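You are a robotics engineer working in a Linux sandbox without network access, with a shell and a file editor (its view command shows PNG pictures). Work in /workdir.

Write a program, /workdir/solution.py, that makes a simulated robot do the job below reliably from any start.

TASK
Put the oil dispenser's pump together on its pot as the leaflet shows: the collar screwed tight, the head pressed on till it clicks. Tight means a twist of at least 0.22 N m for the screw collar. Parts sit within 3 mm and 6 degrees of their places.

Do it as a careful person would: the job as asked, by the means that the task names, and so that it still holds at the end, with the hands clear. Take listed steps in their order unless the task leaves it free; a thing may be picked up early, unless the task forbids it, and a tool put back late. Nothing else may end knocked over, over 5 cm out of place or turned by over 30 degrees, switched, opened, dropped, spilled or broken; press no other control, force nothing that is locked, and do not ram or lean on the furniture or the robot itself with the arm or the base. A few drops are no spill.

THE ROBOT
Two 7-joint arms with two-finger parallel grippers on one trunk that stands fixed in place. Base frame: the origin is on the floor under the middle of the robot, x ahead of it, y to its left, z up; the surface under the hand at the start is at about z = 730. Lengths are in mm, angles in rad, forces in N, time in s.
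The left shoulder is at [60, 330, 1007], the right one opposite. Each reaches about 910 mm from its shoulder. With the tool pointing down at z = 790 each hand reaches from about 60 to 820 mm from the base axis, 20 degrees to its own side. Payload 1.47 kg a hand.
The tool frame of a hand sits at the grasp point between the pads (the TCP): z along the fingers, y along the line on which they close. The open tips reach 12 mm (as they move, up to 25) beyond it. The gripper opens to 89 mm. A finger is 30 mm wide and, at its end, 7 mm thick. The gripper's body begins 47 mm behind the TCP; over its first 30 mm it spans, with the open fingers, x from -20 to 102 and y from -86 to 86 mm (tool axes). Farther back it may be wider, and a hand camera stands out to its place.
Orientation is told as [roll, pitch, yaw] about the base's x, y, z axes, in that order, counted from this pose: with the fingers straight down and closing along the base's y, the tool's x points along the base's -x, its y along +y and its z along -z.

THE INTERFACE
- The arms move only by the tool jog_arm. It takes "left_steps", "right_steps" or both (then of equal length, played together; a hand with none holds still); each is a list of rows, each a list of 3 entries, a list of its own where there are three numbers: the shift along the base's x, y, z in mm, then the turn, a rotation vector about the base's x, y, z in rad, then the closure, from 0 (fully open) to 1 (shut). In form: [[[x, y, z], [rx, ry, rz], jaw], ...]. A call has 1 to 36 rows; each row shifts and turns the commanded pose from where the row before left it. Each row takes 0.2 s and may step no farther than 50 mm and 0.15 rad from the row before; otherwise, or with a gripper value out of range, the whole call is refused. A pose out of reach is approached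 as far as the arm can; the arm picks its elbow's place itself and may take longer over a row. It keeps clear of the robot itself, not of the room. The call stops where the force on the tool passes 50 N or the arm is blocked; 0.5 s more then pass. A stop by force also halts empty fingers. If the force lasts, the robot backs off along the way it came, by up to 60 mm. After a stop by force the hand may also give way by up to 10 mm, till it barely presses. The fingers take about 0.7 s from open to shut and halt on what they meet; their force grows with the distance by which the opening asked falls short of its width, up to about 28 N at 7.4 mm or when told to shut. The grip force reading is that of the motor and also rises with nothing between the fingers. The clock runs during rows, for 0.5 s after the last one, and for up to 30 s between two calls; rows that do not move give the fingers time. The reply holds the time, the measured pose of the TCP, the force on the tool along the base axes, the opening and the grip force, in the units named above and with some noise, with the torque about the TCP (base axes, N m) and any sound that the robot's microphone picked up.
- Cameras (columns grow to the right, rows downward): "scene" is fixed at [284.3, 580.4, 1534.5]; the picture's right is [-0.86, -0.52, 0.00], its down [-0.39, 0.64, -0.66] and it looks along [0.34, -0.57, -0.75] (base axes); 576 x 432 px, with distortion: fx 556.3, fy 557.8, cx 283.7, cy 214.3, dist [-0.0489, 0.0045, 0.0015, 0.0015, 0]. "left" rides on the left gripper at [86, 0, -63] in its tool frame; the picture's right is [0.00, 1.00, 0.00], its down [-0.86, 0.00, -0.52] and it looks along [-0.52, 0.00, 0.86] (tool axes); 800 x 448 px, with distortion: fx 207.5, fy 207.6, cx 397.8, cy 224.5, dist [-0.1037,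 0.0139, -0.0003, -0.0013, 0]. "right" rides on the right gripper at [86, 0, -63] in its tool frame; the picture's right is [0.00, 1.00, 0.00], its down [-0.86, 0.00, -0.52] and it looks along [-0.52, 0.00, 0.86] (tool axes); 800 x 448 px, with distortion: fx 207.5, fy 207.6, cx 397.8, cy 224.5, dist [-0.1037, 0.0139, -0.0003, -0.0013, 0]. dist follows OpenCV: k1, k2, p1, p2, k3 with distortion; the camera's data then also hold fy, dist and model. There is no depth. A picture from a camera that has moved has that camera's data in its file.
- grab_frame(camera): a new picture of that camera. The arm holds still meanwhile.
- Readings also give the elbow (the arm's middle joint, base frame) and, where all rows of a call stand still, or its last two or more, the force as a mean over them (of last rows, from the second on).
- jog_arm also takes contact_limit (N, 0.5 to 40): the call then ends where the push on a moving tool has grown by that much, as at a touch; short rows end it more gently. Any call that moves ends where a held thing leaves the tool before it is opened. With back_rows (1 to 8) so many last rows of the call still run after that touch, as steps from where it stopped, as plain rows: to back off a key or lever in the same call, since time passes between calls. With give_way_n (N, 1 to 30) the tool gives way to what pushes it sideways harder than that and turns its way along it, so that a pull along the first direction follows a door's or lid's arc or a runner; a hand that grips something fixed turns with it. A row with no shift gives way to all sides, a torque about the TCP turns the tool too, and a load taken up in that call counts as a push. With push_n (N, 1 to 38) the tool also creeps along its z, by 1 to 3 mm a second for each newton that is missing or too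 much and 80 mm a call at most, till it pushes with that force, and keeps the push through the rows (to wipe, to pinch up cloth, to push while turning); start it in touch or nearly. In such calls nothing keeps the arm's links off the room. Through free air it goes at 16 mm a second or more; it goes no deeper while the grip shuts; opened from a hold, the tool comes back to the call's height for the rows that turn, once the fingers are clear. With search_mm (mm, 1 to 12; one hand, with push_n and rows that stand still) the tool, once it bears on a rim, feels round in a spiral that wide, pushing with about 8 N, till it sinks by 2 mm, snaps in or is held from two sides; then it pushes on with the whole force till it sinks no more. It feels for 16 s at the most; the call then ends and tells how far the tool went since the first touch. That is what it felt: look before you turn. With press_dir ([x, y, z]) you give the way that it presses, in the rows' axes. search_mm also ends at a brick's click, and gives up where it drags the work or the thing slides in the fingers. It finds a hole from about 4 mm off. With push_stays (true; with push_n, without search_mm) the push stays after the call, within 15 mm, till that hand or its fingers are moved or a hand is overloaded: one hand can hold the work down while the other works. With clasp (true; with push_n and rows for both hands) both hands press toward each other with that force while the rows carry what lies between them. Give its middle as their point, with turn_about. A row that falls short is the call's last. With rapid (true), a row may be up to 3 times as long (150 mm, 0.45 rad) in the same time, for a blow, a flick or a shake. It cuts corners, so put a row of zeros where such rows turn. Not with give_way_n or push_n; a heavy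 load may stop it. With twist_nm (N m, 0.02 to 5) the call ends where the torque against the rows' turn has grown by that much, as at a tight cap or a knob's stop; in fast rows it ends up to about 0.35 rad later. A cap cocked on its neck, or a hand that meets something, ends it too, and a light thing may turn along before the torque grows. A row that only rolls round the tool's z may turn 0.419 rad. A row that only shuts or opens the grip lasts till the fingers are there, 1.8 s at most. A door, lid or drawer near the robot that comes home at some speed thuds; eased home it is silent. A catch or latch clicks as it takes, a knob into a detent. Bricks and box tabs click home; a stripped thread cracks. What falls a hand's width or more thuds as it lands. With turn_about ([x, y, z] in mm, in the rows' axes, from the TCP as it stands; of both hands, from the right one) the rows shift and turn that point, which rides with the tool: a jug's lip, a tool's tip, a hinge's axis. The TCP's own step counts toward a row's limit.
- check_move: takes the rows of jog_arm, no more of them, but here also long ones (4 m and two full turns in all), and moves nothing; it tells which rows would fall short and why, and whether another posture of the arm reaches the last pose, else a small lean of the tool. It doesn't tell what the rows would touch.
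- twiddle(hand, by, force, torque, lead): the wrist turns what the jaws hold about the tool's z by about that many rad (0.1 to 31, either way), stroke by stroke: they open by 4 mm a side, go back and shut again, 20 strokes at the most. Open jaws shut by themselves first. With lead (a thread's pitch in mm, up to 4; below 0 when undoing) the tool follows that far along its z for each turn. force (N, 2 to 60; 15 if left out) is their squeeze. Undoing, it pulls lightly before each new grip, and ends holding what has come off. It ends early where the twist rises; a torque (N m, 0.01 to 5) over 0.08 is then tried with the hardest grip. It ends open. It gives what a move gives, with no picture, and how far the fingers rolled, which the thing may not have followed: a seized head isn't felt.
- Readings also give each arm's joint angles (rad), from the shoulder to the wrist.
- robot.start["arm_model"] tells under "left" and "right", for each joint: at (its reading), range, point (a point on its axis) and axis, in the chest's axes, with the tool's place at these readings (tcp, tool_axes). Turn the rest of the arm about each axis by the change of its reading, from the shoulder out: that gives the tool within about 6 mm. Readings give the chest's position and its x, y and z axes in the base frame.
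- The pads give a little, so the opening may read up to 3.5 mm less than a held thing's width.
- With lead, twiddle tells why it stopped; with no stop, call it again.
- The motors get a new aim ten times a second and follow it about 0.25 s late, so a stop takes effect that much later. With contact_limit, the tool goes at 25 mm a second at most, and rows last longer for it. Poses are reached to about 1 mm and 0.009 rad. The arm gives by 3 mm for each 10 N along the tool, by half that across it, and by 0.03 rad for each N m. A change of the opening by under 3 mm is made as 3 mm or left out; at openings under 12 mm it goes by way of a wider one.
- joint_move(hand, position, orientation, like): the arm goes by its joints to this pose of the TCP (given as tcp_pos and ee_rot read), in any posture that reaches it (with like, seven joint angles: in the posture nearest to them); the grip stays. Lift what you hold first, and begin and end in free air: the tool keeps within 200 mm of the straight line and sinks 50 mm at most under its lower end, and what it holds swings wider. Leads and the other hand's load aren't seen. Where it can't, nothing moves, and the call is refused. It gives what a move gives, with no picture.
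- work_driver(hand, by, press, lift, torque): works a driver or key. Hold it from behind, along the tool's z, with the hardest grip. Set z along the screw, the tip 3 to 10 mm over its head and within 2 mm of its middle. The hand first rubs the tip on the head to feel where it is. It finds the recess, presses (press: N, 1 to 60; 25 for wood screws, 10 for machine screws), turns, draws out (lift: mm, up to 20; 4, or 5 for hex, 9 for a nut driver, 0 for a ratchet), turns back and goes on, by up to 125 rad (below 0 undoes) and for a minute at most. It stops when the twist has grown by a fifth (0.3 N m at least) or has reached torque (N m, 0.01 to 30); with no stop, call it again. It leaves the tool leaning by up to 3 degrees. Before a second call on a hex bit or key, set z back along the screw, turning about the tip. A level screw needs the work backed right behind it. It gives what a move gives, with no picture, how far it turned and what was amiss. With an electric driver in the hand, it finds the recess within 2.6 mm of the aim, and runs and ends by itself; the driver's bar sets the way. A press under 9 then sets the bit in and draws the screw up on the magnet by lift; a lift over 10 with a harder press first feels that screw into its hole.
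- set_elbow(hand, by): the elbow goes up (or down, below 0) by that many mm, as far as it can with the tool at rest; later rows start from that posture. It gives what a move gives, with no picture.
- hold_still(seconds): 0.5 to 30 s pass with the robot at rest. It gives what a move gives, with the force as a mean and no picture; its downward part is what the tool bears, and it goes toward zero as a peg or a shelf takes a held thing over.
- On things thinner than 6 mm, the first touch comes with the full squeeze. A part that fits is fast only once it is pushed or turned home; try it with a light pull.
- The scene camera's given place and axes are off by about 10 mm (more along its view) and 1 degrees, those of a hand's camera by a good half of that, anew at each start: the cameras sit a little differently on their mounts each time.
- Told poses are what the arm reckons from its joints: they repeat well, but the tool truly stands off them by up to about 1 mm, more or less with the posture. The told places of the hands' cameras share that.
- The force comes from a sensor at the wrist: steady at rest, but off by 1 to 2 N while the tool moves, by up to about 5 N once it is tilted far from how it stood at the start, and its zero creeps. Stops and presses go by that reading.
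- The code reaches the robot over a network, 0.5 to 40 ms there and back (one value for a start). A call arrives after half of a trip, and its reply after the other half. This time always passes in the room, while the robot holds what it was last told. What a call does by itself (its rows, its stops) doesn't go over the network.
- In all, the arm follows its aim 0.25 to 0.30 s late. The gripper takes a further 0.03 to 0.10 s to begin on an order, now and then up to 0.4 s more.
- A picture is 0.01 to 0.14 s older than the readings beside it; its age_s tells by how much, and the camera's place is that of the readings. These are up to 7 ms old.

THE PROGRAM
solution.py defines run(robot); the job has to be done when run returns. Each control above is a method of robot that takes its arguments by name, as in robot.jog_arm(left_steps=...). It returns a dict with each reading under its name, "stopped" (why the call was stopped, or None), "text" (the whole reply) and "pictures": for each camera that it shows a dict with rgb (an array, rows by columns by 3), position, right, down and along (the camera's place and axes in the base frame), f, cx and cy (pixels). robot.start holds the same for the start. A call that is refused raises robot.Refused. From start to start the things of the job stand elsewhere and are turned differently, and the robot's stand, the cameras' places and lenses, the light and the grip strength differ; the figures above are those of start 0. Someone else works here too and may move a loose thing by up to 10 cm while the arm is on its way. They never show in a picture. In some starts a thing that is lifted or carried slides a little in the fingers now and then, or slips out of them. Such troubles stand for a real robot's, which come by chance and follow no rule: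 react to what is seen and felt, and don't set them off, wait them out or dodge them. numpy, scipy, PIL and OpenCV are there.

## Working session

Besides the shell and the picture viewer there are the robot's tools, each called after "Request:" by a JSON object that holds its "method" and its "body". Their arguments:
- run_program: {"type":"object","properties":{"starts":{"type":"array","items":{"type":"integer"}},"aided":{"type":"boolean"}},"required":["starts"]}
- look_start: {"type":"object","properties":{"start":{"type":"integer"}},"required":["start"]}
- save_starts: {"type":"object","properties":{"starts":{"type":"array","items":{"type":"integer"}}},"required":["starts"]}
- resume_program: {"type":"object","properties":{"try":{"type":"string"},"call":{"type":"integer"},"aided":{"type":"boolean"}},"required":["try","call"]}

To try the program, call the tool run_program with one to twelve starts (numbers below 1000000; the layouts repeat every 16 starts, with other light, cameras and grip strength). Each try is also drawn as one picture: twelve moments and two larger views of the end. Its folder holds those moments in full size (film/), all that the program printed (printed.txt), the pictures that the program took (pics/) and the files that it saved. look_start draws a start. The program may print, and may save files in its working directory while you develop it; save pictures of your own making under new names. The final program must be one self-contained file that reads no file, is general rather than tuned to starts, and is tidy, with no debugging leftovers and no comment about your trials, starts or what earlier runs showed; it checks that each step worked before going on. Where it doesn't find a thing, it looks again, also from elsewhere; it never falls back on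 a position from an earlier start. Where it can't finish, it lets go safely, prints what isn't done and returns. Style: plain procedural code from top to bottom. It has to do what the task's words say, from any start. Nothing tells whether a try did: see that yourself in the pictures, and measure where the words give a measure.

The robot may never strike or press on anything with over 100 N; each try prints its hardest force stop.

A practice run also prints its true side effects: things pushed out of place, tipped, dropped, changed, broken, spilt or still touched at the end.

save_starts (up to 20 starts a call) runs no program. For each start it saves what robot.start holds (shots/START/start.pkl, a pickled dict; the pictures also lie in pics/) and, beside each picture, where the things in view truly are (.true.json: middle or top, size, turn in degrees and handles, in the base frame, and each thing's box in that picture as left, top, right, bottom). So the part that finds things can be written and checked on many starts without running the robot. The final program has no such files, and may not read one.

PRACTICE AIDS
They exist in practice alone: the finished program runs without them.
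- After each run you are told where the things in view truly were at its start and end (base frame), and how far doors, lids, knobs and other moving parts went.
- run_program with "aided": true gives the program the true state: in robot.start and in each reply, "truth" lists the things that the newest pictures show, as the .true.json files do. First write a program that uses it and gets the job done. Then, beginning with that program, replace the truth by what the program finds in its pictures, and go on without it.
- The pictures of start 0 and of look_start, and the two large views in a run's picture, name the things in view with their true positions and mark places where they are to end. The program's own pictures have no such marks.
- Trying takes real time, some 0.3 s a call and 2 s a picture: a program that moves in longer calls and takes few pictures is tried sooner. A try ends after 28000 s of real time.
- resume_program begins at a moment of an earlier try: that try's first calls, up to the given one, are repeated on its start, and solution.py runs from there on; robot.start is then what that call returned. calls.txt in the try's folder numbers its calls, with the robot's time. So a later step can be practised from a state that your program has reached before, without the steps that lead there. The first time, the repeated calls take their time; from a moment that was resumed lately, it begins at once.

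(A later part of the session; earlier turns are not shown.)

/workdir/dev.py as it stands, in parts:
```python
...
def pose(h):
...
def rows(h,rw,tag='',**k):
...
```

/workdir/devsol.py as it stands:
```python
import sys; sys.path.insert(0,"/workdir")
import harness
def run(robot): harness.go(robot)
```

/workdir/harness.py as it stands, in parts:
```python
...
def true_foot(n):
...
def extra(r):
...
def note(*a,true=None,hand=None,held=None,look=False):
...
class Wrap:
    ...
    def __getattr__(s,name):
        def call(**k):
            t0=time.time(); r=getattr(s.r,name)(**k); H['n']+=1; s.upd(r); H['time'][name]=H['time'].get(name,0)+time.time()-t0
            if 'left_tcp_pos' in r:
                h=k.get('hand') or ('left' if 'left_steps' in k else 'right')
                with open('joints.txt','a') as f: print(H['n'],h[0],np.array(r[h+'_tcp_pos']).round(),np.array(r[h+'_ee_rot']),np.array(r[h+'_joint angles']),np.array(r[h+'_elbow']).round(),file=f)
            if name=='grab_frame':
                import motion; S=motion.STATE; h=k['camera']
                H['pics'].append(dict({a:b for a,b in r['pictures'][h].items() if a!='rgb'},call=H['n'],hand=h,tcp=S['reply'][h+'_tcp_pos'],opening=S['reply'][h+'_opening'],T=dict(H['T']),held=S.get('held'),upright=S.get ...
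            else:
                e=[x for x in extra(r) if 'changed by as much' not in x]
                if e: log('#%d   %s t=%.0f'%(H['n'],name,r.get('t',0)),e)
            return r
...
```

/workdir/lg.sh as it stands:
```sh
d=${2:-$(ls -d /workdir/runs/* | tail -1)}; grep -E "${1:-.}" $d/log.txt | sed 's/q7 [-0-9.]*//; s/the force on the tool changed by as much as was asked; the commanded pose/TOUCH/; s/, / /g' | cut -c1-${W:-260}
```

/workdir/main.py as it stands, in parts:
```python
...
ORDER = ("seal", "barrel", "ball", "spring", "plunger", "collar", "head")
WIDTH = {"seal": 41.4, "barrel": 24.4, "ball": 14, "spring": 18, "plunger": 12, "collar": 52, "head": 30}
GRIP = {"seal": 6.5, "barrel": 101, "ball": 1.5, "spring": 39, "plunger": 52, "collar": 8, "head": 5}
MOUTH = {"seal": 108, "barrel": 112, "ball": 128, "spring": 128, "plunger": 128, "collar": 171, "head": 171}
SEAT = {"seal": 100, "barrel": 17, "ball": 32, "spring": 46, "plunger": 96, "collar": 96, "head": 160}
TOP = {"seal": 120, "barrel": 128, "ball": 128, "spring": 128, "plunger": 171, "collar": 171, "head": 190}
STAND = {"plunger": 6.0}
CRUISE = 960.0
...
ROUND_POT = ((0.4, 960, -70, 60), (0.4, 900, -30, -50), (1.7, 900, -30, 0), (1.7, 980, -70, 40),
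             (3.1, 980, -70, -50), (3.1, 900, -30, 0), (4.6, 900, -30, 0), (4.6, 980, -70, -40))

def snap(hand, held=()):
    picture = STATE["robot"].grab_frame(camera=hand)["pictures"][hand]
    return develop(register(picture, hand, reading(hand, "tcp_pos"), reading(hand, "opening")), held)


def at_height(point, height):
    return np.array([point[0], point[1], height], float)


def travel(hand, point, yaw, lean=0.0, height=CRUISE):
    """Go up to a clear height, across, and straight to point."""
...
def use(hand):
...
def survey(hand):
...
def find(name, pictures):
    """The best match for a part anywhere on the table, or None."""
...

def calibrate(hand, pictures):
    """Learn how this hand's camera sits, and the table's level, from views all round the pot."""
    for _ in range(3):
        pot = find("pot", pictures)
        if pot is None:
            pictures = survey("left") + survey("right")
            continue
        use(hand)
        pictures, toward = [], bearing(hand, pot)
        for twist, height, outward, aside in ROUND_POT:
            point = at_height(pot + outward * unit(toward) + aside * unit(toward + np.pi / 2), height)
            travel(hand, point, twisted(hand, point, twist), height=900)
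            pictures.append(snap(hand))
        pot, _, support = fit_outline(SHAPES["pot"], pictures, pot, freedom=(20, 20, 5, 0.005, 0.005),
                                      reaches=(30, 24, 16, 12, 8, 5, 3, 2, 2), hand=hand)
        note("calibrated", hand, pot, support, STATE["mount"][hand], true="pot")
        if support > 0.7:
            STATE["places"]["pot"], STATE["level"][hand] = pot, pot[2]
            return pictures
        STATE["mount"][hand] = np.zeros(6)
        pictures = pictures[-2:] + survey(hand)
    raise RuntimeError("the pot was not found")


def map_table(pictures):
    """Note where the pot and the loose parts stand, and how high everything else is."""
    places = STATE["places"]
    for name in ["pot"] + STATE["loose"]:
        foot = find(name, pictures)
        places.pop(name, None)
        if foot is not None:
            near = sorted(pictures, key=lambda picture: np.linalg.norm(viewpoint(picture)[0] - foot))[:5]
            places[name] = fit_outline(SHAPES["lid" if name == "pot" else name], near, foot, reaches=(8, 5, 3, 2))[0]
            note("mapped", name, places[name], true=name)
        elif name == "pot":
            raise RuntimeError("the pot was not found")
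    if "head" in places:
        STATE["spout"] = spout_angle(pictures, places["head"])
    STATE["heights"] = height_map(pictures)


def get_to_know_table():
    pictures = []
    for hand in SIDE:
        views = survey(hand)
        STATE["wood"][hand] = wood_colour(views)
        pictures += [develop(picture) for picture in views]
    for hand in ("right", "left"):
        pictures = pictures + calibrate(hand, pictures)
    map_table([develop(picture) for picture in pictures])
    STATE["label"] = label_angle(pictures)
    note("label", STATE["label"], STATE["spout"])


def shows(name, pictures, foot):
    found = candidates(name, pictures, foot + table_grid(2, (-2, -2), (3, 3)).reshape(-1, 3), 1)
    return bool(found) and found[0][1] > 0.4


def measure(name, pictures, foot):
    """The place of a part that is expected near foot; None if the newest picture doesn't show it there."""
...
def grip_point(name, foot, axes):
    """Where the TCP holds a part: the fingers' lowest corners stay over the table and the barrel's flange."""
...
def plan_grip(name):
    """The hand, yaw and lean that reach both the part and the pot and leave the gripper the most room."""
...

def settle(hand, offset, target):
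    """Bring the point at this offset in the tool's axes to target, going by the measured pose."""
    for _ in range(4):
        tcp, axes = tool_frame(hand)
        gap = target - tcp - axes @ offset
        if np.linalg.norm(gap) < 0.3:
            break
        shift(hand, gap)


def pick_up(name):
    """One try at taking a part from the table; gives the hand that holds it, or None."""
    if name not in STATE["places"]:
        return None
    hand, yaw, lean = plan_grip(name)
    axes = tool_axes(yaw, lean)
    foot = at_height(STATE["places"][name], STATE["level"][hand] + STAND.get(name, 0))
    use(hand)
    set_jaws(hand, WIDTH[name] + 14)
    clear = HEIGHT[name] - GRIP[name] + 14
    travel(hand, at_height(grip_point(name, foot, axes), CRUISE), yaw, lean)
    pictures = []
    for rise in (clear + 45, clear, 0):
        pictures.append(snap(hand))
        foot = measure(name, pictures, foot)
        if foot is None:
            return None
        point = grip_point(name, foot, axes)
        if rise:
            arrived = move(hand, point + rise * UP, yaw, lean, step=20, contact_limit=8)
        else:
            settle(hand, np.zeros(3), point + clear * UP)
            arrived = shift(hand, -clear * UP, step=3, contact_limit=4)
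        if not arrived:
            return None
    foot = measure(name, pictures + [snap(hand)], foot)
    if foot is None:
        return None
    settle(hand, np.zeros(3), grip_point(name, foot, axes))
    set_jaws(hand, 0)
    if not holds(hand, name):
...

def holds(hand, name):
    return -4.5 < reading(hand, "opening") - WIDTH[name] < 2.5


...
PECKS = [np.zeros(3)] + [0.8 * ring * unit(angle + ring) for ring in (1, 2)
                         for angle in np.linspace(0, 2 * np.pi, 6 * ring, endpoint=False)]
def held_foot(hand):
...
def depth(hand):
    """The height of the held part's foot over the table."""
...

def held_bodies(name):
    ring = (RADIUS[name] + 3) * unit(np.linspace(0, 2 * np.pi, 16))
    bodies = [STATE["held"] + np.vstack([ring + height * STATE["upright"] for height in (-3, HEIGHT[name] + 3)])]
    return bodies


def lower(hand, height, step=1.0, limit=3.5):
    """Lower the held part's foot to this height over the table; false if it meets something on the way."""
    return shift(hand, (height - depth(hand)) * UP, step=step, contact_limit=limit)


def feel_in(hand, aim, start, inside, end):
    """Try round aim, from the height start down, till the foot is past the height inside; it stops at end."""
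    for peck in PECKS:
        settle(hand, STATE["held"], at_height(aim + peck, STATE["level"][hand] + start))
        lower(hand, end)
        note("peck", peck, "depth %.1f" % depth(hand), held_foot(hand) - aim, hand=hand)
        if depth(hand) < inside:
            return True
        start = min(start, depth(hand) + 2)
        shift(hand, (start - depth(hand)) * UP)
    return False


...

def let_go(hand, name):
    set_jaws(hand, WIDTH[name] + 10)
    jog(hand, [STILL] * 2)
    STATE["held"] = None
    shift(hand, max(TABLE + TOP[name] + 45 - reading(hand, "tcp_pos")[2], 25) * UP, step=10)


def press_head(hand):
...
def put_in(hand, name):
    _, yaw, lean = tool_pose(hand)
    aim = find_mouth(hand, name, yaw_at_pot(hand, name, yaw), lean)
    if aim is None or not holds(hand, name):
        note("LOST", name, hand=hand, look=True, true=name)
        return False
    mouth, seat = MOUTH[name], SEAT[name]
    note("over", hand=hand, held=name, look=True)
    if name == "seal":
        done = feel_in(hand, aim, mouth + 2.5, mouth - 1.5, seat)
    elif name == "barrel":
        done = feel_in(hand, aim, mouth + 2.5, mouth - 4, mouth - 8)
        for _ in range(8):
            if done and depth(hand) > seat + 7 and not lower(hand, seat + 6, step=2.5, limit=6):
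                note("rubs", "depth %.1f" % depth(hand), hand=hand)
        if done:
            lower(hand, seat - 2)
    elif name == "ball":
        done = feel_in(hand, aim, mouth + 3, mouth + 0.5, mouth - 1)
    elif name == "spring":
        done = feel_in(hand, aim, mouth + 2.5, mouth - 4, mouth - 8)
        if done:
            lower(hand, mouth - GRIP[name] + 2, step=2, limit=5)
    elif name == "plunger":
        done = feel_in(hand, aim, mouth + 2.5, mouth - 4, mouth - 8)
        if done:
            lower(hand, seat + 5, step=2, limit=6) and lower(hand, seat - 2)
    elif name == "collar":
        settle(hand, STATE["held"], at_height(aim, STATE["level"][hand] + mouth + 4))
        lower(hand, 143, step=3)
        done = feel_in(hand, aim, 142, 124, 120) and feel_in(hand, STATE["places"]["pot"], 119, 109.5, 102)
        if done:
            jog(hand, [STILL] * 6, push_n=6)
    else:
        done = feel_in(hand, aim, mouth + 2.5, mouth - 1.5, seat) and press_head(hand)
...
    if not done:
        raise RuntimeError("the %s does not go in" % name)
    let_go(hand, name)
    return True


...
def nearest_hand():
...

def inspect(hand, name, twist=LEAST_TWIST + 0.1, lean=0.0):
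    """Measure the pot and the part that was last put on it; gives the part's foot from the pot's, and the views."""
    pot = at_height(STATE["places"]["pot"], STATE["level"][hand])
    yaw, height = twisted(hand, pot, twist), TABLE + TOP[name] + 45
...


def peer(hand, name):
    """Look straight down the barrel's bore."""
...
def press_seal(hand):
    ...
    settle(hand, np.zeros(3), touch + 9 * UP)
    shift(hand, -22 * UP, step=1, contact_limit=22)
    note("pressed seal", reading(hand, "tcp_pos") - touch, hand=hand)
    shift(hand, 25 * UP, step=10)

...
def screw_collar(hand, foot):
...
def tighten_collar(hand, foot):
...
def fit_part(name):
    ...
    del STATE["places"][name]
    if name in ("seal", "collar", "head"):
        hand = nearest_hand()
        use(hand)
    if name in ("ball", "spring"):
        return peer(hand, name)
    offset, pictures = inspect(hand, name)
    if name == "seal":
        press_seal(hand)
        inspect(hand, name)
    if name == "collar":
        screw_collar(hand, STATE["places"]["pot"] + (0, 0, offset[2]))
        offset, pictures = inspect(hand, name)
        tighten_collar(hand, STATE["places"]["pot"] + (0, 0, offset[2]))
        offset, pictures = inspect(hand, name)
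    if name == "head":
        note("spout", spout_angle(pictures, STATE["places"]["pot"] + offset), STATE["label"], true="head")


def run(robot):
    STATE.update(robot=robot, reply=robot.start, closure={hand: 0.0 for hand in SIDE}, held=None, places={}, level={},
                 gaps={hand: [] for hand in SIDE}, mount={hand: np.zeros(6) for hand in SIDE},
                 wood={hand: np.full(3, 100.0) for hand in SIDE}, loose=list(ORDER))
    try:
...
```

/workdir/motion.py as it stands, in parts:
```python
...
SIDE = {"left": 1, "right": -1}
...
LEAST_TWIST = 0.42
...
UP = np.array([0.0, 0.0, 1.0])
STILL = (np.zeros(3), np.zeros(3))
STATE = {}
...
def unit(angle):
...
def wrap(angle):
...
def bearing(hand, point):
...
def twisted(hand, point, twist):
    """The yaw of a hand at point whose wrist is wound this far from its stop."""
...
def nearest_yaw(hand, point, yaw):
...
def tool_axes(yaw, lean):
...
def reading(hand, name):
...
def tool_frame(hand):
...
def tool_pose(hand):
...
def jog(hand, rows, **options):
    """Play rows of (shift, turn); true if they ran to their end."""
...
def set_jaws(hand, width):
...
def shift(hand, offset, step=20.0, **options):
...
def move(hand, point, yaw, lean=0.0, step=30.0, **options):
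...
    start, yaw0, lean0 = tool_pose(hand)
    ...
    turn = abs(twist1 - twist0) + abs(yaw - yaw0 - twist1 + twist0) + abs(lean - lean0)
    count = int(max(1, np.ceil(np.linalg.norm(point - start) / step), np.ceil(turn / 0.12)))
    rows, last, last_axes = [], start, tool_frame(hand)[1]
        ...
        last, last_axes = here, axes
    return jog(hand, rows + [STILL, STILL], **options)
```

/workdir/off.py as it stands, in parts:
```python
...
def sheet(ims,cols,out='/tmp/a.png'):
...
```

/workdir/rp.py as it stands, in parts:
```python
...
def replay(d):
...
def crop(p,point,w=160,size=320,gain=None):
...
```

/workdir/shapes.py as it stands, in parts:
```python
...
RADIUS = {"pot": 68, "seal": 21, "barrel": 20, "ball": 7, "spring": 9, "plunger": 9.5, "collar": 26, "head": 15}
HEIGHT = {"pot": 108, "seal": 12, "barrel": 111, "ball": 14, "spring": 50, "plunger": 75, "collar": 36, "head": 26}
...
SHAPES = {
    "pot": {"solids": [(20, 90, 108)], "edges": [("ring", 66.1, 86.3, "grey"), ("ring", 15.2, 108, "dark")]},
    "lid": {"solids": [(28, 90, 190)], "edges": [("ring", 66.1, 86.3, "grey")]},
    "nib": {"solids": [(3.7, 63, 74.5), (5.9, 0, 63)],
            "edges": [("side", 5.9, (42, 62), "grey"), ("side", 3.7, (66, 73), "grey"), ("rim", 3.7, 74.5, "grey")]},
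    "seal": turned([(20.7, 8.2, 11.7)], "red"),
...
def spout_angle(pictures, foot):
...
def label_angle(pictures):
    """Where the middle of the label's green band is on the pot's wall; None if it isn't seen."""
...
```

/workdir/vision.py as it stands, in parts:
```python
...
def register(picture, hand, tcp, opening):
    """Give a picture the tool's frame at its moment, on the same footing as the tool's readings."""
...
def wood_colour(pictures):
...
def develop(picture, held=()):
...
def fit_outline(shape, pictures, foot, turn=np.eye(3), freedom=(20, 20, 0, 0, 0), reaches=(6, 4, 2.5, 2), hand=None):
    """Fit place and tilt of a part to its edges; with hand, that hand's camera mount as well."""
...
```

```bash
cd /workdir && cat > inhand.py <<'EOF'
import sys,re,glob
for d in sorted(glob.glob('/workdir/runs/'+sys.argv[1]+'*')):
    out=[]
    for l in open(d+'/log.txt'):
        m=re.search(r'^#\d+ (gripped (\w+)|lifted|carried|over).*tilt (\d+) inhand err \[(.*)\]',l)
        if m:
            e=[float(v) for v in m.group(4).split()]
            if m.group(2): out.append('\n  %-8s'%m.group(2))
            out.append('(%4.1f %4.1f %4.1f t%s)'%(*e,m.group(3)))
    print(d[-12:],' '.join(out))
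EOF
python inhand.py 021; W=200 ./lg.sh "plan|measure|find ball" runs/021_start35 | tail -32 | sed 's/  */ /g'
```

```text
/021_start33 
  seal     ( 0.4 -0.6  0.4 t0) ( 0.6  0.3 -0.6 t0) ( 0.5  0.3  0.1 t0) ( 0.8 -0.0  0.6 t0) ( 0.7  0.1  0.5 t0) 
  barrel   (-0.1 -0.4  0.2 t0) (-0.2  0.2  0.2 t1) (-0.3  0.0  0.8 t0) (-0.1 -0.5  0.4 t0) ( 0.2 -0.1  0.5 t0) 
  ball     ( 1.9  0.6  0.4 t0) ( 2.2  0.2  0.1 t1) ( 1.6 -0.1  1.0 t1) ( 2.3 -0.2  0.3 t2) ( 2.1  0.1  0.3 t1) 
  spring   (-1.1  1.1  0.2 t0) (-1.6  0.1  0.6 t1) (-1.3 -0.1 -0.1 t1) (-0.7  0.1  0.2 t1) (-1.2  0.8  0.6 t1) 
  plunger  ( 0.2  0.9  0.3 t0) (-0.3  0.4  0.5 t0) ( 0.0 -0.0  0.7 t1) (-0.3  0.7  0.4 t0) (-0.2  0.5 -0.0 t0) 
  collar   (-0.5  0.5  0.7 t0) (-0.1  0.3  1.0 t0) (-0.1  0.3  0.7 t0) ( 0.5 -0.1  0.8 t0) (-0.3  0.5  0.9 t0) 
  head     (-0.9  0.1  0.5 t0) (-1.1  0.5  0.2 t0) (-1.3 -0.1  0.5 t1) (-0.8 -0.3  1.0 t0) (-1.5  0.3  0.4 t0)
/021_start34 
  seal     ( 0.2  0.5  0.5 t0) ( 0.7 -0.5  0.3 t0) ( 0.5  0.6  0.5 t0) ( 0.5 -0.2  0.3 t0) (-0.2  0.2  0.5 t0) 
  barrel   (-1.0 -1.1  0.7 t0) (-1.4 -0.5  0.4 t0) (-1.1 -0.8  0.5 t1) (-1.2 -0.6  0.9 t1) (-1.1 -1.3  0.2 t1) 
  ball     ( 0.1  0.1  0.8 t0) (-0.0  1.1  1.4 t2) (-1.0  0.2  1.6 t2) (-1.0  0.0  1.7 t2) ( 0.1  0.0  1.7 t2) 
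  spring   (-1.1 -0.2  0.6 t0) (-1.7 -0.9  0.6 t1) (-0.7 -0.7  0.2 t1) (-1.1 -0.7  0.5 t2) (-0.7 -0.5 -0.3 t1) 
  plunger  (-1.4  0.1  0.5 t0) (-2.1 -0.1 -0.3 t0) (-1.5 -0.4  0.4 t0) (-1.5 -0.0  0.3 t0) (-1.8 -0.4  0.5 t0) 
  collar   (-0.9  1.0 -0.1 t0) (-0.3 -0.1 -0.1 t0) (-0.3 -0.3 -0.1 t1) (-0.7 -0.3  0.0 t0) ( 0.2  0.3 -0.1 t0) 
  head     (-0.5  0.4  0.6 t0) (-0.5 -0.0  0.6 t0) (-0.9 -0.4  0.5 t0) (-1.4 -0.3  0.8 t0) (-0.4 -0.4  0.6 t0)
/021_start35 
  seal     ( 0.2 -0.7 -0.2 t0) ( 0.7 -0.7 -0.1 t0) ( 0.7 -1.1 -5.5 t0) ( 0.6 -0.8 -5.3 t0) ( 0.6 -0.7 -5.3 t0) 
  barrel   ( 0.0  0.2  0.3 t0) (-0.8  0.5  0.6 t0) ( 0.3 -0.2  0.2 t1) (-1.0  0.2  0.1 t0) (-0.1  0.1  0.3 t0)
/021_start36 
  seal     ( 0.1 -1.0  0.1 t0) (-0.1 -0.6 -0.1 t0) (-0.1 -0.1 -0.0 t0) (-0.1 -0.3  0.2 t0) (-0.3 -0.7 -0.2 t0) 
  barrel   ( 0.4  0.3  0.4 t0) ( 0.2 -0.3 -0.3 t0) ( 0.8 -0.2 -0.2 t0) ( 0.4 -0.1 -0.2 t0) ( 0.1 -0.4 -0.3 t0) 
  ball     ( 1.3 -1.0  0.5 t0) ( 1.0  0.2  0.5 t1) ( 1.3 -0.1  1.0 t1) ( 1.7  0.1  1.2 t1) ( 1.4  0.3  0.9 t1) 
  spring   (-1.2 -0.3  0.2 t0) (-0.9 -0.2  0.1 t1) (-0.3 -0.2  0.4 t1) (-0.6 -0.6  0.4 t1) (-0.7 -0.4  0.2 t1) 
  plunger  (-0.5 -0.4  0.4 t0) (-0.7 -0.1  0.7 t1) (-1.2  0.5  2.3 t1) (-0.3 -0.3  4.8 t0) (-0.4 -0.1  4.4 t0) 
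  collar   (-0.3 -0.3  0.2 t0) (-0.1  0.5 -0.2 t0) ( 0.4  0.2  0.0 t0) (-0.2 -0.3  0.3 t1) ( 0.2 -0.6  0.5 t0) 
  head     (-1.5 -0.0  0.9 t0) (-1.0 -0.6  0.7 t0) (-1.3  0.0  1.7 t0) (-0.8  0.4  0.5 t0) (-1.3  0.3  0.6 t0)
/021_start37 
  seal     ( 0.6  0.3  0.3 t0) ( 0.6 -0.3  0.1 t0) ( 0.2  0.1  0.3 t0) ( 0.8  0.2  0.6 t1) ( 0.8  0.1  0.5 t0)
/021_start38 
  seal     ( 0.4  0.6 -0.1 t0) ( 0.4 -0.1  0.2 t0) (-0.5 -0.4  0.1 t0) ( 0.3  0.5 -0.2 t0) (-0.5 -0.2 -0.3 t0)
#63 find ball (([613. -73. 730.] 0.89) ([685. 239. 730.] 0.42))
#63 plan seal (12.99 right -0.10 0.00 87.44 622.15)
#68 measure seal [ 439.37 -201.68 729.32] (([ 438.53 -201.3 729.32] 0.70)) support 0.88 True | TRUE [ 439. -202. 730.] yaw -21 tilt 0
#70 measure seal [ 439.46 -201.67 729.42] (([ 438.37 -201.68 729.32] 0.90)) support 0.90 True | TRUE [ 439. -202. 730.] yaw -21 tilt 0
#72 measure seal [ 439.35 -201.64 729.64] (([ 437.46 -200.67 729.42] 0.95)) support 0.90 True | TRUE [ 439. -202. 730.] yaw -21 tilt 0
#74 measure seal [ 439.2 -201.6 729.8] (([ 439.35 -202.64 729.64] 0.94)) support 0.89 True | TRUE [ 439. -202. 730.] yaw -21 tilt 0
#112 plan barrel (13.84 left 0.32 0.00 72.64 607.96)
#116 measure barrel [597.96 277.03 730.14] (([598.68 279.24 730.14] 0.92)) support 0.58 True | TRUE [598. 277. 730.] yaw 70 tilt 0
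#118 measure barrel [598.04 277.14 730.21] (([599.96 279.03 730.14] 1.01)) support 0.60 True | TRUE [598. 277. 730.] yaw 70 tilt 0
#120 measure barrel [598.01 277.16 730.27] (([600.04 276.14 730.21] 0.87)) support 0.55 True | TRUE [598. 277. 730.] yaw 70 tilt 0
#126 measure barrel [597.95 277.18 730.3 ] (([598.01 280.16 730.27] 0.76)) support 0.50 True | TRUE [598. 277. 730.] yaw 70 tilt 0
#154 plan ball (10.96 left 0.77 0.00 11.73 608.46)
#158 measure ball [610.26 -73.12 730.14] (([612.3 -70.51 730.14] 0.78)) support 0.27 True | TRUE [613. -72. 730.] yaw -104 tilt 0
#190 find ball (([613. -70. 730.] 0.81) ([682. 242. 730.] 0.49))
#190 plan ball (11.37 left 0.91 0.00 13.88 608.34)
#195 measure ball [610.56 -71.63 730.13] (([613.4 -71.79 730.14] 0.66)) support 0.35 True | TRUE [613. -72. 730.] yaw -104 tilt 0
#197 measure ball [610.72 -72.3 730.12] (([615.56 -69.63 730.13] 0.71)) support 0.35 True | TRUE [613. -72. 730.] yaw -104 tilt 0
#199 measure ball [614.55 -71.62 730.16] (([616.72 -70.3 730.12] 0.71)) support 0.42 True | TRUE [613. -72. 730.] yaw -104 tilt 0
#205 measure ball [614.57 -71.56 730.21] (([617.55 -69.62 730.16] 0.62)) support 0.43 False | TRUE [613. -72. 730.] yaw -104 tilt 0
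#236 find ball (([613. -70. 730.] 0.82) ([682. 242. 730.] 0.45))
#236 plan ball (11.18 left 0.91 0.00 13.88 611.53)
#241 measure ball [615.35 -69.1 730.14] (([613.16 -71.08 730.14] 0.65)) support 0.29 True | TRUE [613. -72. 730.] yaw -104 tilt 0
#243 measure ball [614.24 -72.19 730.15] (([616.35 -71.1 730.14] 0.70)) support 0.40 True | TRUE [613. -72. 730.] yaw -104 tilt 0
#245 measure ball [614.34 -71.54 730.19] (([616.24 -70.19 730.15] 0.66)) support 0.44 True | TRUE [613. -72. 730.] yaw -104 tilt 0
#251 measure ball [614.39 -71.55 730.25] (([612.34 -67.54 730.19] 0.57)) support 0.43 False | TRUE [613. -72. 730.] yaw -104 tilt 0
#282 find ball (([613. -70. 730.] 0.83) ([682. 242. 730.] 0.40))
#282 plan ball (11.19 left 1.05 0.00 13.88 610.78)
#287 measure ball [614.33 -67.86 730.14] (([614.15 -70.79 730.14] 0.66)) support 0.30 True | TRUE [613. -72. 730.] yaw -104 tilt 0
#289 measure ball [614.42 -72.14 730.15] (([615.33 -71.86 730.14] 0.70)) support 0.34 True | TRUE [613. -72. 730.] yaw -104 tilt 0
#291 measure ball [614.44 -71.67 730.18] (([613.42 -68.14 730.15] 0.69)) support 0.41 True | TRUE [613. -72. 730.] yaw -104 tilt 0
#297 measure ball [614.53 -71.46 730.23] (([613.44 -67.67 730.18] 0.59)) support 0.40 False | TRUE [613. -72. 730.] yaw -104 tilt 0
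#328 find ball (([613. -70. 730.] 0.81) ([682. 242. 730.] 0.42))
```

```bash
cd /workdir
python - <<'EOF'
from rp import *
ims=[]
for run in ['021_start33','021_start36','021_start34']:
    P=replay(run)
    by={}
    for k,m in P.meta.items():
        if m['held'] is not None and m['opening']>5: by.setdefault(m['loose'][0],[]).append(k)
    print(run,by)
    for n in (['ball','plunger','collar','head'] if run!='021_start34' else ['barrel','spring']):
        for k in (by[n][0],by[n][3]):
            p=P[k]; ims.append(crop(p,true_foot(p['T'],n)+0.5*HEIGHT[n]*UP,w=150,size=300))
sheet(ims,4)
EOF
```

```text
021_start33 {'seal': [111, 115, 117, 119], 'barrel': [203, 206, 208, 210], 'ball': [250, 255, 257, 259], 'spring': [330, 334, 336, 338], 'plunger': [370, 374, 376, 378], 'collar': [410, 414, 416, 418], 'head': [512, 516, 518, 520]}
021_start36 {'seal': [86, 90, 92, 94], 'barrel': [141, 144, 146, 148], 'ball': [180, 184, 186, 188], 'spring': [219, 223, 225, 227], 'plunger': [257, 261, 263, 265], 'collar': [301, 305, 307, 309], 'head': [393, 397, 399, 401]}
021_start34 {'seal': [85, 89, 91, 93], 'barrel': [176, 179, 181, 183], 'ball': [224, 229, 231, 233], 'spring': [260, 264, 266, 268], 'plunger': [300, 304, 306, 308], 'collar': [343, 347, 349, 351], 'head': [435, 439, 441, 443]}
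```

View /tmp/a.png

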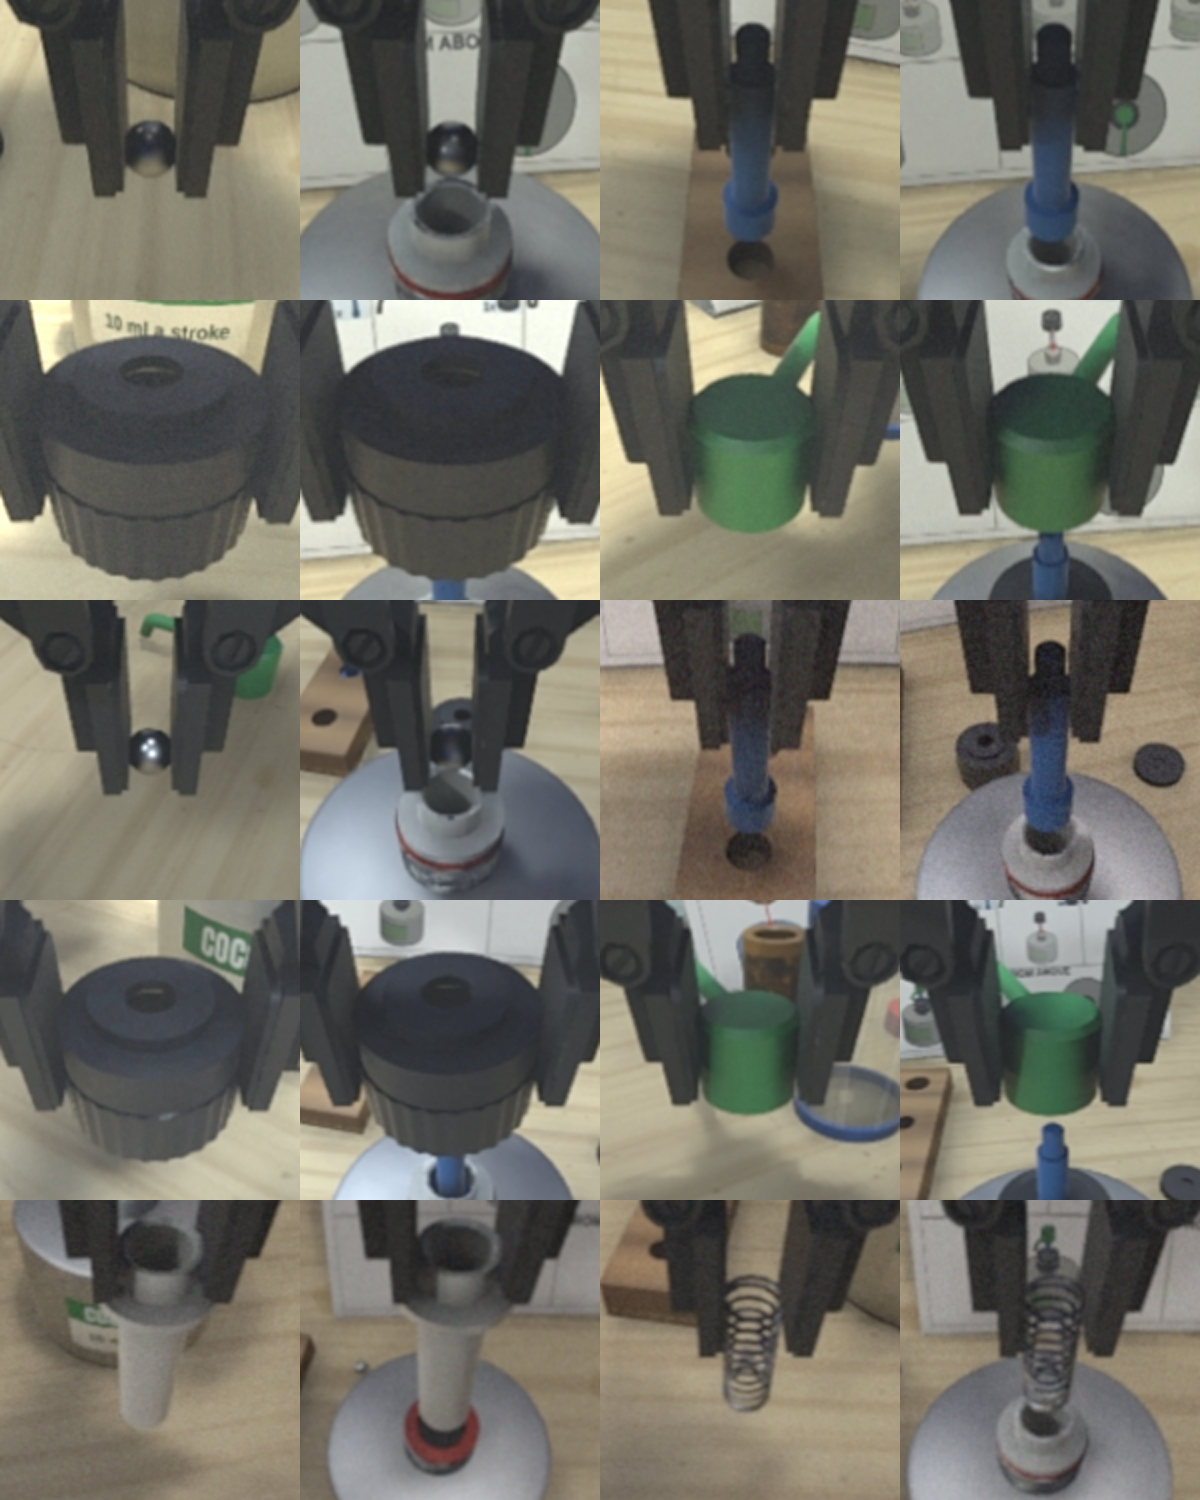

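```bash
cd /workdir && python - <<'EOF'
s=open('motion.py').read()
s=s.replace('''    return jog(hand, rows + [STILL, STILL], **options)
''','''    pieces = np.array_split(np.arange(count), max(1, int(np.ceil(abs(twist1 - twist0) / 2))))
    for piece in pieces:
        if not jog(hand, [rows[number] for number in piece] + [STILL], **options):
            return False
        if count > 5 and abs(reading(hand, "joint angles")[2]) > 0.35:
            STATE["reply"] = STATE["robot"].set_elbow(hand=hand, by=150)
    return True
''').replace("turn / 0.12","turn / 0.135")
s=s.replace('''    """Go straight toward a pose, drawing in wherever the way is out of reach."""''','''    """Go straight toward a pose, drawing in where it is out of reach. Turning the wrist makes the elbow sink."""''')
open('motion.py','w').write(s)

s=open('main.py').read()
def swap(a,b,new):
    global s
    i=s.index(a); j=s.index(b,i); s=s[:i]+new+s[j:]
swap('def snap(','def at_height(','''def snap(hand):
    picture = STATE["robot"].grab_frame(camera=hand)["pictures"][hand]
    return develop(register(picture, hand, reading(hand, "tcp_pos"), reading(hand, "opening")), held_bodies())


def held_bodies():
    if STATE["held"] is None:
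        return []
    name = STATE["loose"][0]
    ring = (RADIUS[name] + 3) * unit(np.linspace(0, 2 * np.pi, 16))
    return [STATE["held"] + np.vstack([ring + height * STATE["upright"] for height in (-3, HEIGHT[name] + 3)])]


''')
swap('def calibrate(','def map_table(','''def support_in(shape, picture, foot):
    return fit_outline(shape, [picture], foot, freedom=np.zeros(5), reaches=(2,))[2]


def calibrate(hand, pot):
    """Learn how this hand's camera sits, and the table's level, from views all round the pot; None if it fails."""
    use(hand)
    pictures, toward = [], bearing(hand, pot)
    for twist, height, outward, aside in ROUND_POT:
        point = at_height(pot + outward * unit(toward) + aside * unit(toward + np.pi / 2), height)
        travel(hand, point, twisted(hand, point, twist), height=900)
        pictures.append(snap(hand))
    pot, _, support = fit_outline(SHAPES["pot"], pictures, pot, freedom=(20, 20, 5, 0.005, 0.005),
                                  reaches=(30, 24, 16, 12, 8, 5, 3, 2, 2), hand=hand)
    each = [support_in(SHAPES["pot"], picture, pot) for picture in pictures]
    note("calibrated", hand, pot, support, each, STATE["mount"][hand], true="pot")
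    if support > 0.7 and min(each) > 0.35:
        STATE["places"]["pot"], STATE["level"][hand] = pot, pot[2]
        return pictures
    STATE["mount"][hand] = np.zeros(6)
    return None


''')
swap('def get_to_know_table(','def shows(','''def get_to_know_table():
    for _ in range(4):
        pictures = []
        for hand in SIDE:
            views = survey(hand)
            STATE["wood"][hand] = wood_colour(views)
            pictures += [develop(picture) for picture in views]
        pot = find("pot", pictures)
        for hand in ("right", "left"):
            if pot is not None and hand not in STATE["level"]:
                pictures += calibrate(hand, pot) or []
                pot = STATE["places"]["pot"] if hand in STATE["level"] else None
        if pot is not None:
            return map_table([develop(picture) for picture in pictures])
    raise RuntimeError("the pot was not found")


''')
swap('def settle(','def holds(','''def settle(hand, offset, target):
    """Bring the point at this offset in the tool's axes to target, going by the measured pose."""
    for _ in range(3):
        tcp, axes = tool_frame(hand)
        gap = target - tcp - axes @ offset
        if np.linalg.norm(gap * (1, 1, 0.5)) < 0.4:
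            break
        shift(hand, gap)


def pick_up(name):
    """One try at taking a part from the table; gives the hand that holds it, or None."""
    if name not in STATE["places"]:
        return None
    hand, yaw, lean = plan_grip(name)
    axes = tool_axes(yaw, lean)
    foot = at_height(STATE["places"][name], STATE["level"][hand] + STAND.get(name, 0))
    use(hand)
    set_jaws(hand, WIDTH[name] + 14)
    clear = HEIGHT[name] - GRIP[name] + 14
    travel(hand, at_height(grip_point(name, foot, axes), CRUISE), yaw, lean)
    pictures = []
    for rise in (clear + 45, clear, clear):
        pictures.append(snap(hand))
        foot = measure(name, pictures, foot)
        if foot is None:
            return None
        point = grip_point(name, foot, axes)
        if len(pictures) < 3 and not move(hand, point + rise * UP, yaw, lean, step=20, contact_limit=8):
            return None
    settle(hand, np.zeros(3), point + clear * UP)
    if not shift(hand, -clear * UP, step=3, contact_limit=4) and reading(hand, "tcp_pos")[2] > point[2] + 2:
        return None
    settle(hand, np.zeros(3), point)
    set_jaws(hand, 0)
    if not holds(hand, name):
        return None
    tcp, axes = tool_frame(hand)
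    STATE["held"] = (foot - tcp) @ axes * (1, 0, 1)
    STATE["upright"] = axes[2] * (1, 0, 1)
    note("gripped", name, STATE["held"], hand=hand, held=name, look=True)
    shift(hand, 50 * UP, step=10)
    note("lifted", hand=hand, held=name, look=True)
    return hand


''')
swap('def held_bodies(name)','def lower(','')
swap('def feel_in(','def let_go(','''def peck(hand, aim, start, end):
    settle(hand, STATE["held"], at_height(aim, STATE["level"][hand] + start))
    lower(hand, end)
    note("peck", "depth %.1f" % depth(hand), held_foot(hand) - at_height(STATE["places"]["pot"], held_foot(hand)[2]), hand=hand)
    return depth(hand)


def feel_in(hand, aim, start, inside, end):
    """Try round aim, from the height start down, till the foot is past the height inside; it stops at end."""
    for offset in PECKS:
        reached = peck(hand, aim + offset, start, end)
        if reached < inside:
            return True
        start = min(start, reached + 2)
        shift(hand, (start - reached) * UP)
    return False


def feel_seat(hand, aim, mouth):
    """For a part that sinks in only a little: try round aim for the spot where it goes deeper than on the rim."""
    depths = []
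    for offset in PECKS:
        depths.append(peck(hand, aim + offset, mouth + 3, mouth - 9))
        if depths[-1] < max(max(depths) - 1.1, mouth - 1.0):
            return True
        if len(depths) == 7 and max(depths) < mouth:
            return True
        shift(hand, 2.5 * UP)
    return False


def find_pot(hand, pictures):
    """Measure the pot; false if it is no longer near where it was, and then its new place is looked for."""
    pot = at_height(STATE["places"]["pot"], STATE["level"][hand])
    pot = fit_outline(SHAPES["lid"], pictures, pot, freedom=(20, 20, 0.3, 0, 0), reaches=(12, 8, 5, 3, 2))[0]
    each = [support_in(SHAPES["lid"], picture, pot) for picture in pictures]
    note("pot", pot, each, true="pot")
    if min(each) < 0.35:
        pot = find("pot", pictures[-1:])
    if pot is not None:
        STATE["places"]["pot"] = pot
    return min(each) >= 0.35


def find_mouth(hand, name, yaw, lean):
    """Carry the part over the pot and measure the axis that it has to go down; None if the part is lost."""
    axes = tool_axes(yaw, lean)
    for wide in (45, 45, 90, 45):
        pot = at_height(STATE["places"]["pot"], STATE["level"][hand])
        over = pot + (MOUTH[name] + 20) * UP - axes @ STATE["held"]
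        pictures = []
        for aside in (-wide, wide, 0):
            point = over + aside * axes[:, 1] - abs(aside) / 3 * unit(bearing(hand, pot))
            travel(hand, point, nearest_yaw(hand, point, yaw), lean, over[2] if pictures else max(CRUISE, over[2]))
            if not holds(hand, name):
                return None
            pictures.append(snap(hand))
            note("carried", hand=hand, held=name)
        if find_pot(hand, pictures):
            break
    else:
        raise RuntimeError("the pot was not found")
    aim = pot = STATE["places"]["pot"]
    if name in ("ball", "spring", "plunger"):
        aim, _, support = fit_outline(SHAPES["barrel"], pictures[:2], pot + SEAT["barrel"] * UP, freedom=(0.5, 0.5, 0.5, 0, 0))
        note("barrel", aim - pot, "support %.2f" % support)
    if name in ("collar", "head"):
        aim, _, support = fit_outline(SHAPES["nib"], pictures[:2], pot + SEAT["plunger"] * UP, freedom=(1.5, 1.5, 0.5, 0, 0))
        note("nib", aim - pot, "support %.2f" % support)
    return aim


''')
swap('    note("over", hand=hand','    elif name == "ball":','''    if name == "seal":
        done = feel_seat(hand, aim, mouth)
    elif name == "barrel":
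        done = feel_in(hand, aim, mouth + 3, 94, 90)
        for _ in range(4):
            if done and depth(hand) > seat + 7 and not lower(hand, seat + 6, step=2.5, limit=6):
                note("rubs", "depth %.1f" % depth(hand), hand=hand)
        if done:
            lower(hand, seat - 2)
''')
s=s.replace("done = feel_in(hand, aim, mouth + 2.5, mouth - 1.5, seat) and press_head(hand)","done = feel_seat(hand, aim, mouth) and press_head(hand)")
s=s.replace('''        note("LOST", name, hand=hand, look=True, true=name)
''','''        STATE["held"] = None
        note("LOST", name, hand=hand, look=True, true=name)
''')
swap('def inspect(','def peer(','''def inspect(hand, name):
    """Measure the pot and the part that was last put on it; gives the part's foot from the pot's, and the views."""
    height = TABLE + TOP[name] + 45
    for _ in range(3):
        pot, pictures = STATE["places"]["pot"], []
        if name in ("collar", "head"):
            yaws = twisted(hand, pot, np.linspace(0.6, 5.7, 6))
            views = [(pot - 80 * unit(yaw), yaw) for yaw in yaws[::1 if tool_pose(hand)[1] * SIDE[hand] < np.pi else -1]]
        else:
            yaw = twisted(hand, pot, LEAST_TWIST + 0.1)
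            views = [(pot + aside * unit(yaw + np.pi / 2), yaw) for aside in (45, -45)]
        for point, yaw in views:
            travel(hand, at_height(point, height), nearest_yaw(hand, point, yaw), 0, height)
            pictures.append(snap(hand))
        if find_pot(hand, pictures):
            break
    pot = STATE["places"]["pot"]
    foot, axes, support = fit_outline(SHAPES["nib" if name == "plunger" else name], pictures, pot + SEAT[name] * UP,
                                      freedom=(2, 2, 8, 0.03, 0.03), reaches=(14, 10, 6, 4, 2.5, 2))
    note("inspect", name, foot - pot, axes[:, 2], "support %.2f" % support, true=name)
    return foot - pot, pictures


''')
s=s.replace('''    shift(hand, -22 * UP, step=1, contact_limit=22)
    note("pressed seal", reading(hand, "tcp_pos") - touch, hand=hand)
''','''    for force in (20, 38):
        shift(hand, -24 * UP, step=1, contact_limit=force)
        note("pressed seal", reading(hand, "tcp_pos") - touch, hand=hand)
        if reading(hand, "tcp_pos")[2] < touch[2] + 0.8:
            break
''')
swap('    if name in ("seal", "collar", "head"):\n        hand = nearest','def run(','''    if name in ("seal", "collar", "head"):
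        hand = nearest_hand()
        use(hand)
    if name in ("ball", "spring"):
        return peer(hand, name)
    if name == "collar":
        screw_collar(hand, at_height(STATE["places"]["pot"], STATE["level"][hand] + 105))
        tighten_collar(hand, at_height(STATE["places"]["pot"], STATE["level"][hand] + 96))
    offset, pictures = inspect(hand, name)
    if name == "seal":
        press_seal(hand)
        inspect(hand, name)
    if name in ("collar", "head"):
        STATE["label"] = label_angle(pictures)
        note("label", np.degrees(wrap(STATE["label"] + np.pi / 2)), true="pot")
    if name == "head":
        note("spout", np.degrees(wrap(spout_angle(pictures, STATE["places"]["pot"] + offset) + np.pi / 2)), true="head")


''')
s=s.replace('loose=list(ORDER))','loose=list(ORDER), label=None)')
open('main.py','w').write(s)
s=open('harness.py').read()
s=s.replace("e=[x for x in extra(r) if 'changed by as much' not in x]","e=[x for x in extra(r) if 'changed by as much' not in x and not (name=='set_elbow' and 'out of reach' in x)]")
open('harness.py','w').write(s)
s=open('inhand.py').read().replace("lifted|carried|over","lifted|carried")
open('inhand.py','w').write(s)
EOF
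cp devsol.py solution.py; python -c "import harness,main" && python -m pyflakes main.py 2>/dev/null | grep -v "may be undefined\|import \*" | head; sed -n '/^def put_in/,/^# ---/p' main.py
```

```text
def put_in(hand, name):
    _, yaw, lean = tool_pose(hand)
    aim = find_mouth(hand, name, yaw_at_pot(hand, name, yaw), lean)
    if aim is None or not holds(hand, name):
        STATE["held"] = None
        note("LOST", name, hand=hand, look=True, true=name)
        return False
    mouth, seat = MOUTH[name], SEAT[name]
    if name == "seal":
        done = feel_seat(hand, aim, mouth)
    elif name == "barrel":
        done = feel_in(hand, aim, mouth + 3, 94, 90)
        for _ in range(4):
            if done and depth(hand) > seat + 7 and not lower(hand, seat + 6, step=2.5, limit=6):
                note("rubs", "depth %.1f" % depth(hand), hand=hand)
        if done:
            lower(hand, seat - 2)
    elif name == "ball":
        done = feel_in(hand, aim, mouth + 3, mouth + 0.5, mouth - 1)
    elif name == "spring":
        done = feel_in(hand, aim, mouth + 2.5, mouth - 4, mouth - 8)
        if done:
            lower(hand, mouth - GRIP[name] + 2, step=2, limit=5)
    elif name == "plunger":
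        done = feel_in(hand, aim, mouth + 2.5, mouth - 4, mouth - 8)
        if done:
            lower(hand, seat + 5, step=2, limit=6) and lower(hand, seat - 2)
    elif name == "collar":
        settle(hand, STATE["held"], at_height(aim, STATE["level"][hand] + mouth + 4))
        lower(hand, 143, step=3)
        done = feel_in(hand, aim, 142, 124, 120) and feel_in(hand, STATE["places"]["pot"], 119, 109.5, 102)
        if done:
            jog(hand, [STILL] * 6, push_n=6)
    else:
        done = feel_seat(hand, aim, mouth) and press_head(hand)
    note("put", name, done, "depth %.1f" % depth(hand), hand=hand, held=name, look=not done)
    if not done:
        raise RuntimeError("the %s does not go in" % name)
    let_go(hand, name)
    return True


# ---------------------------------------------------------------- finishing and checking
```

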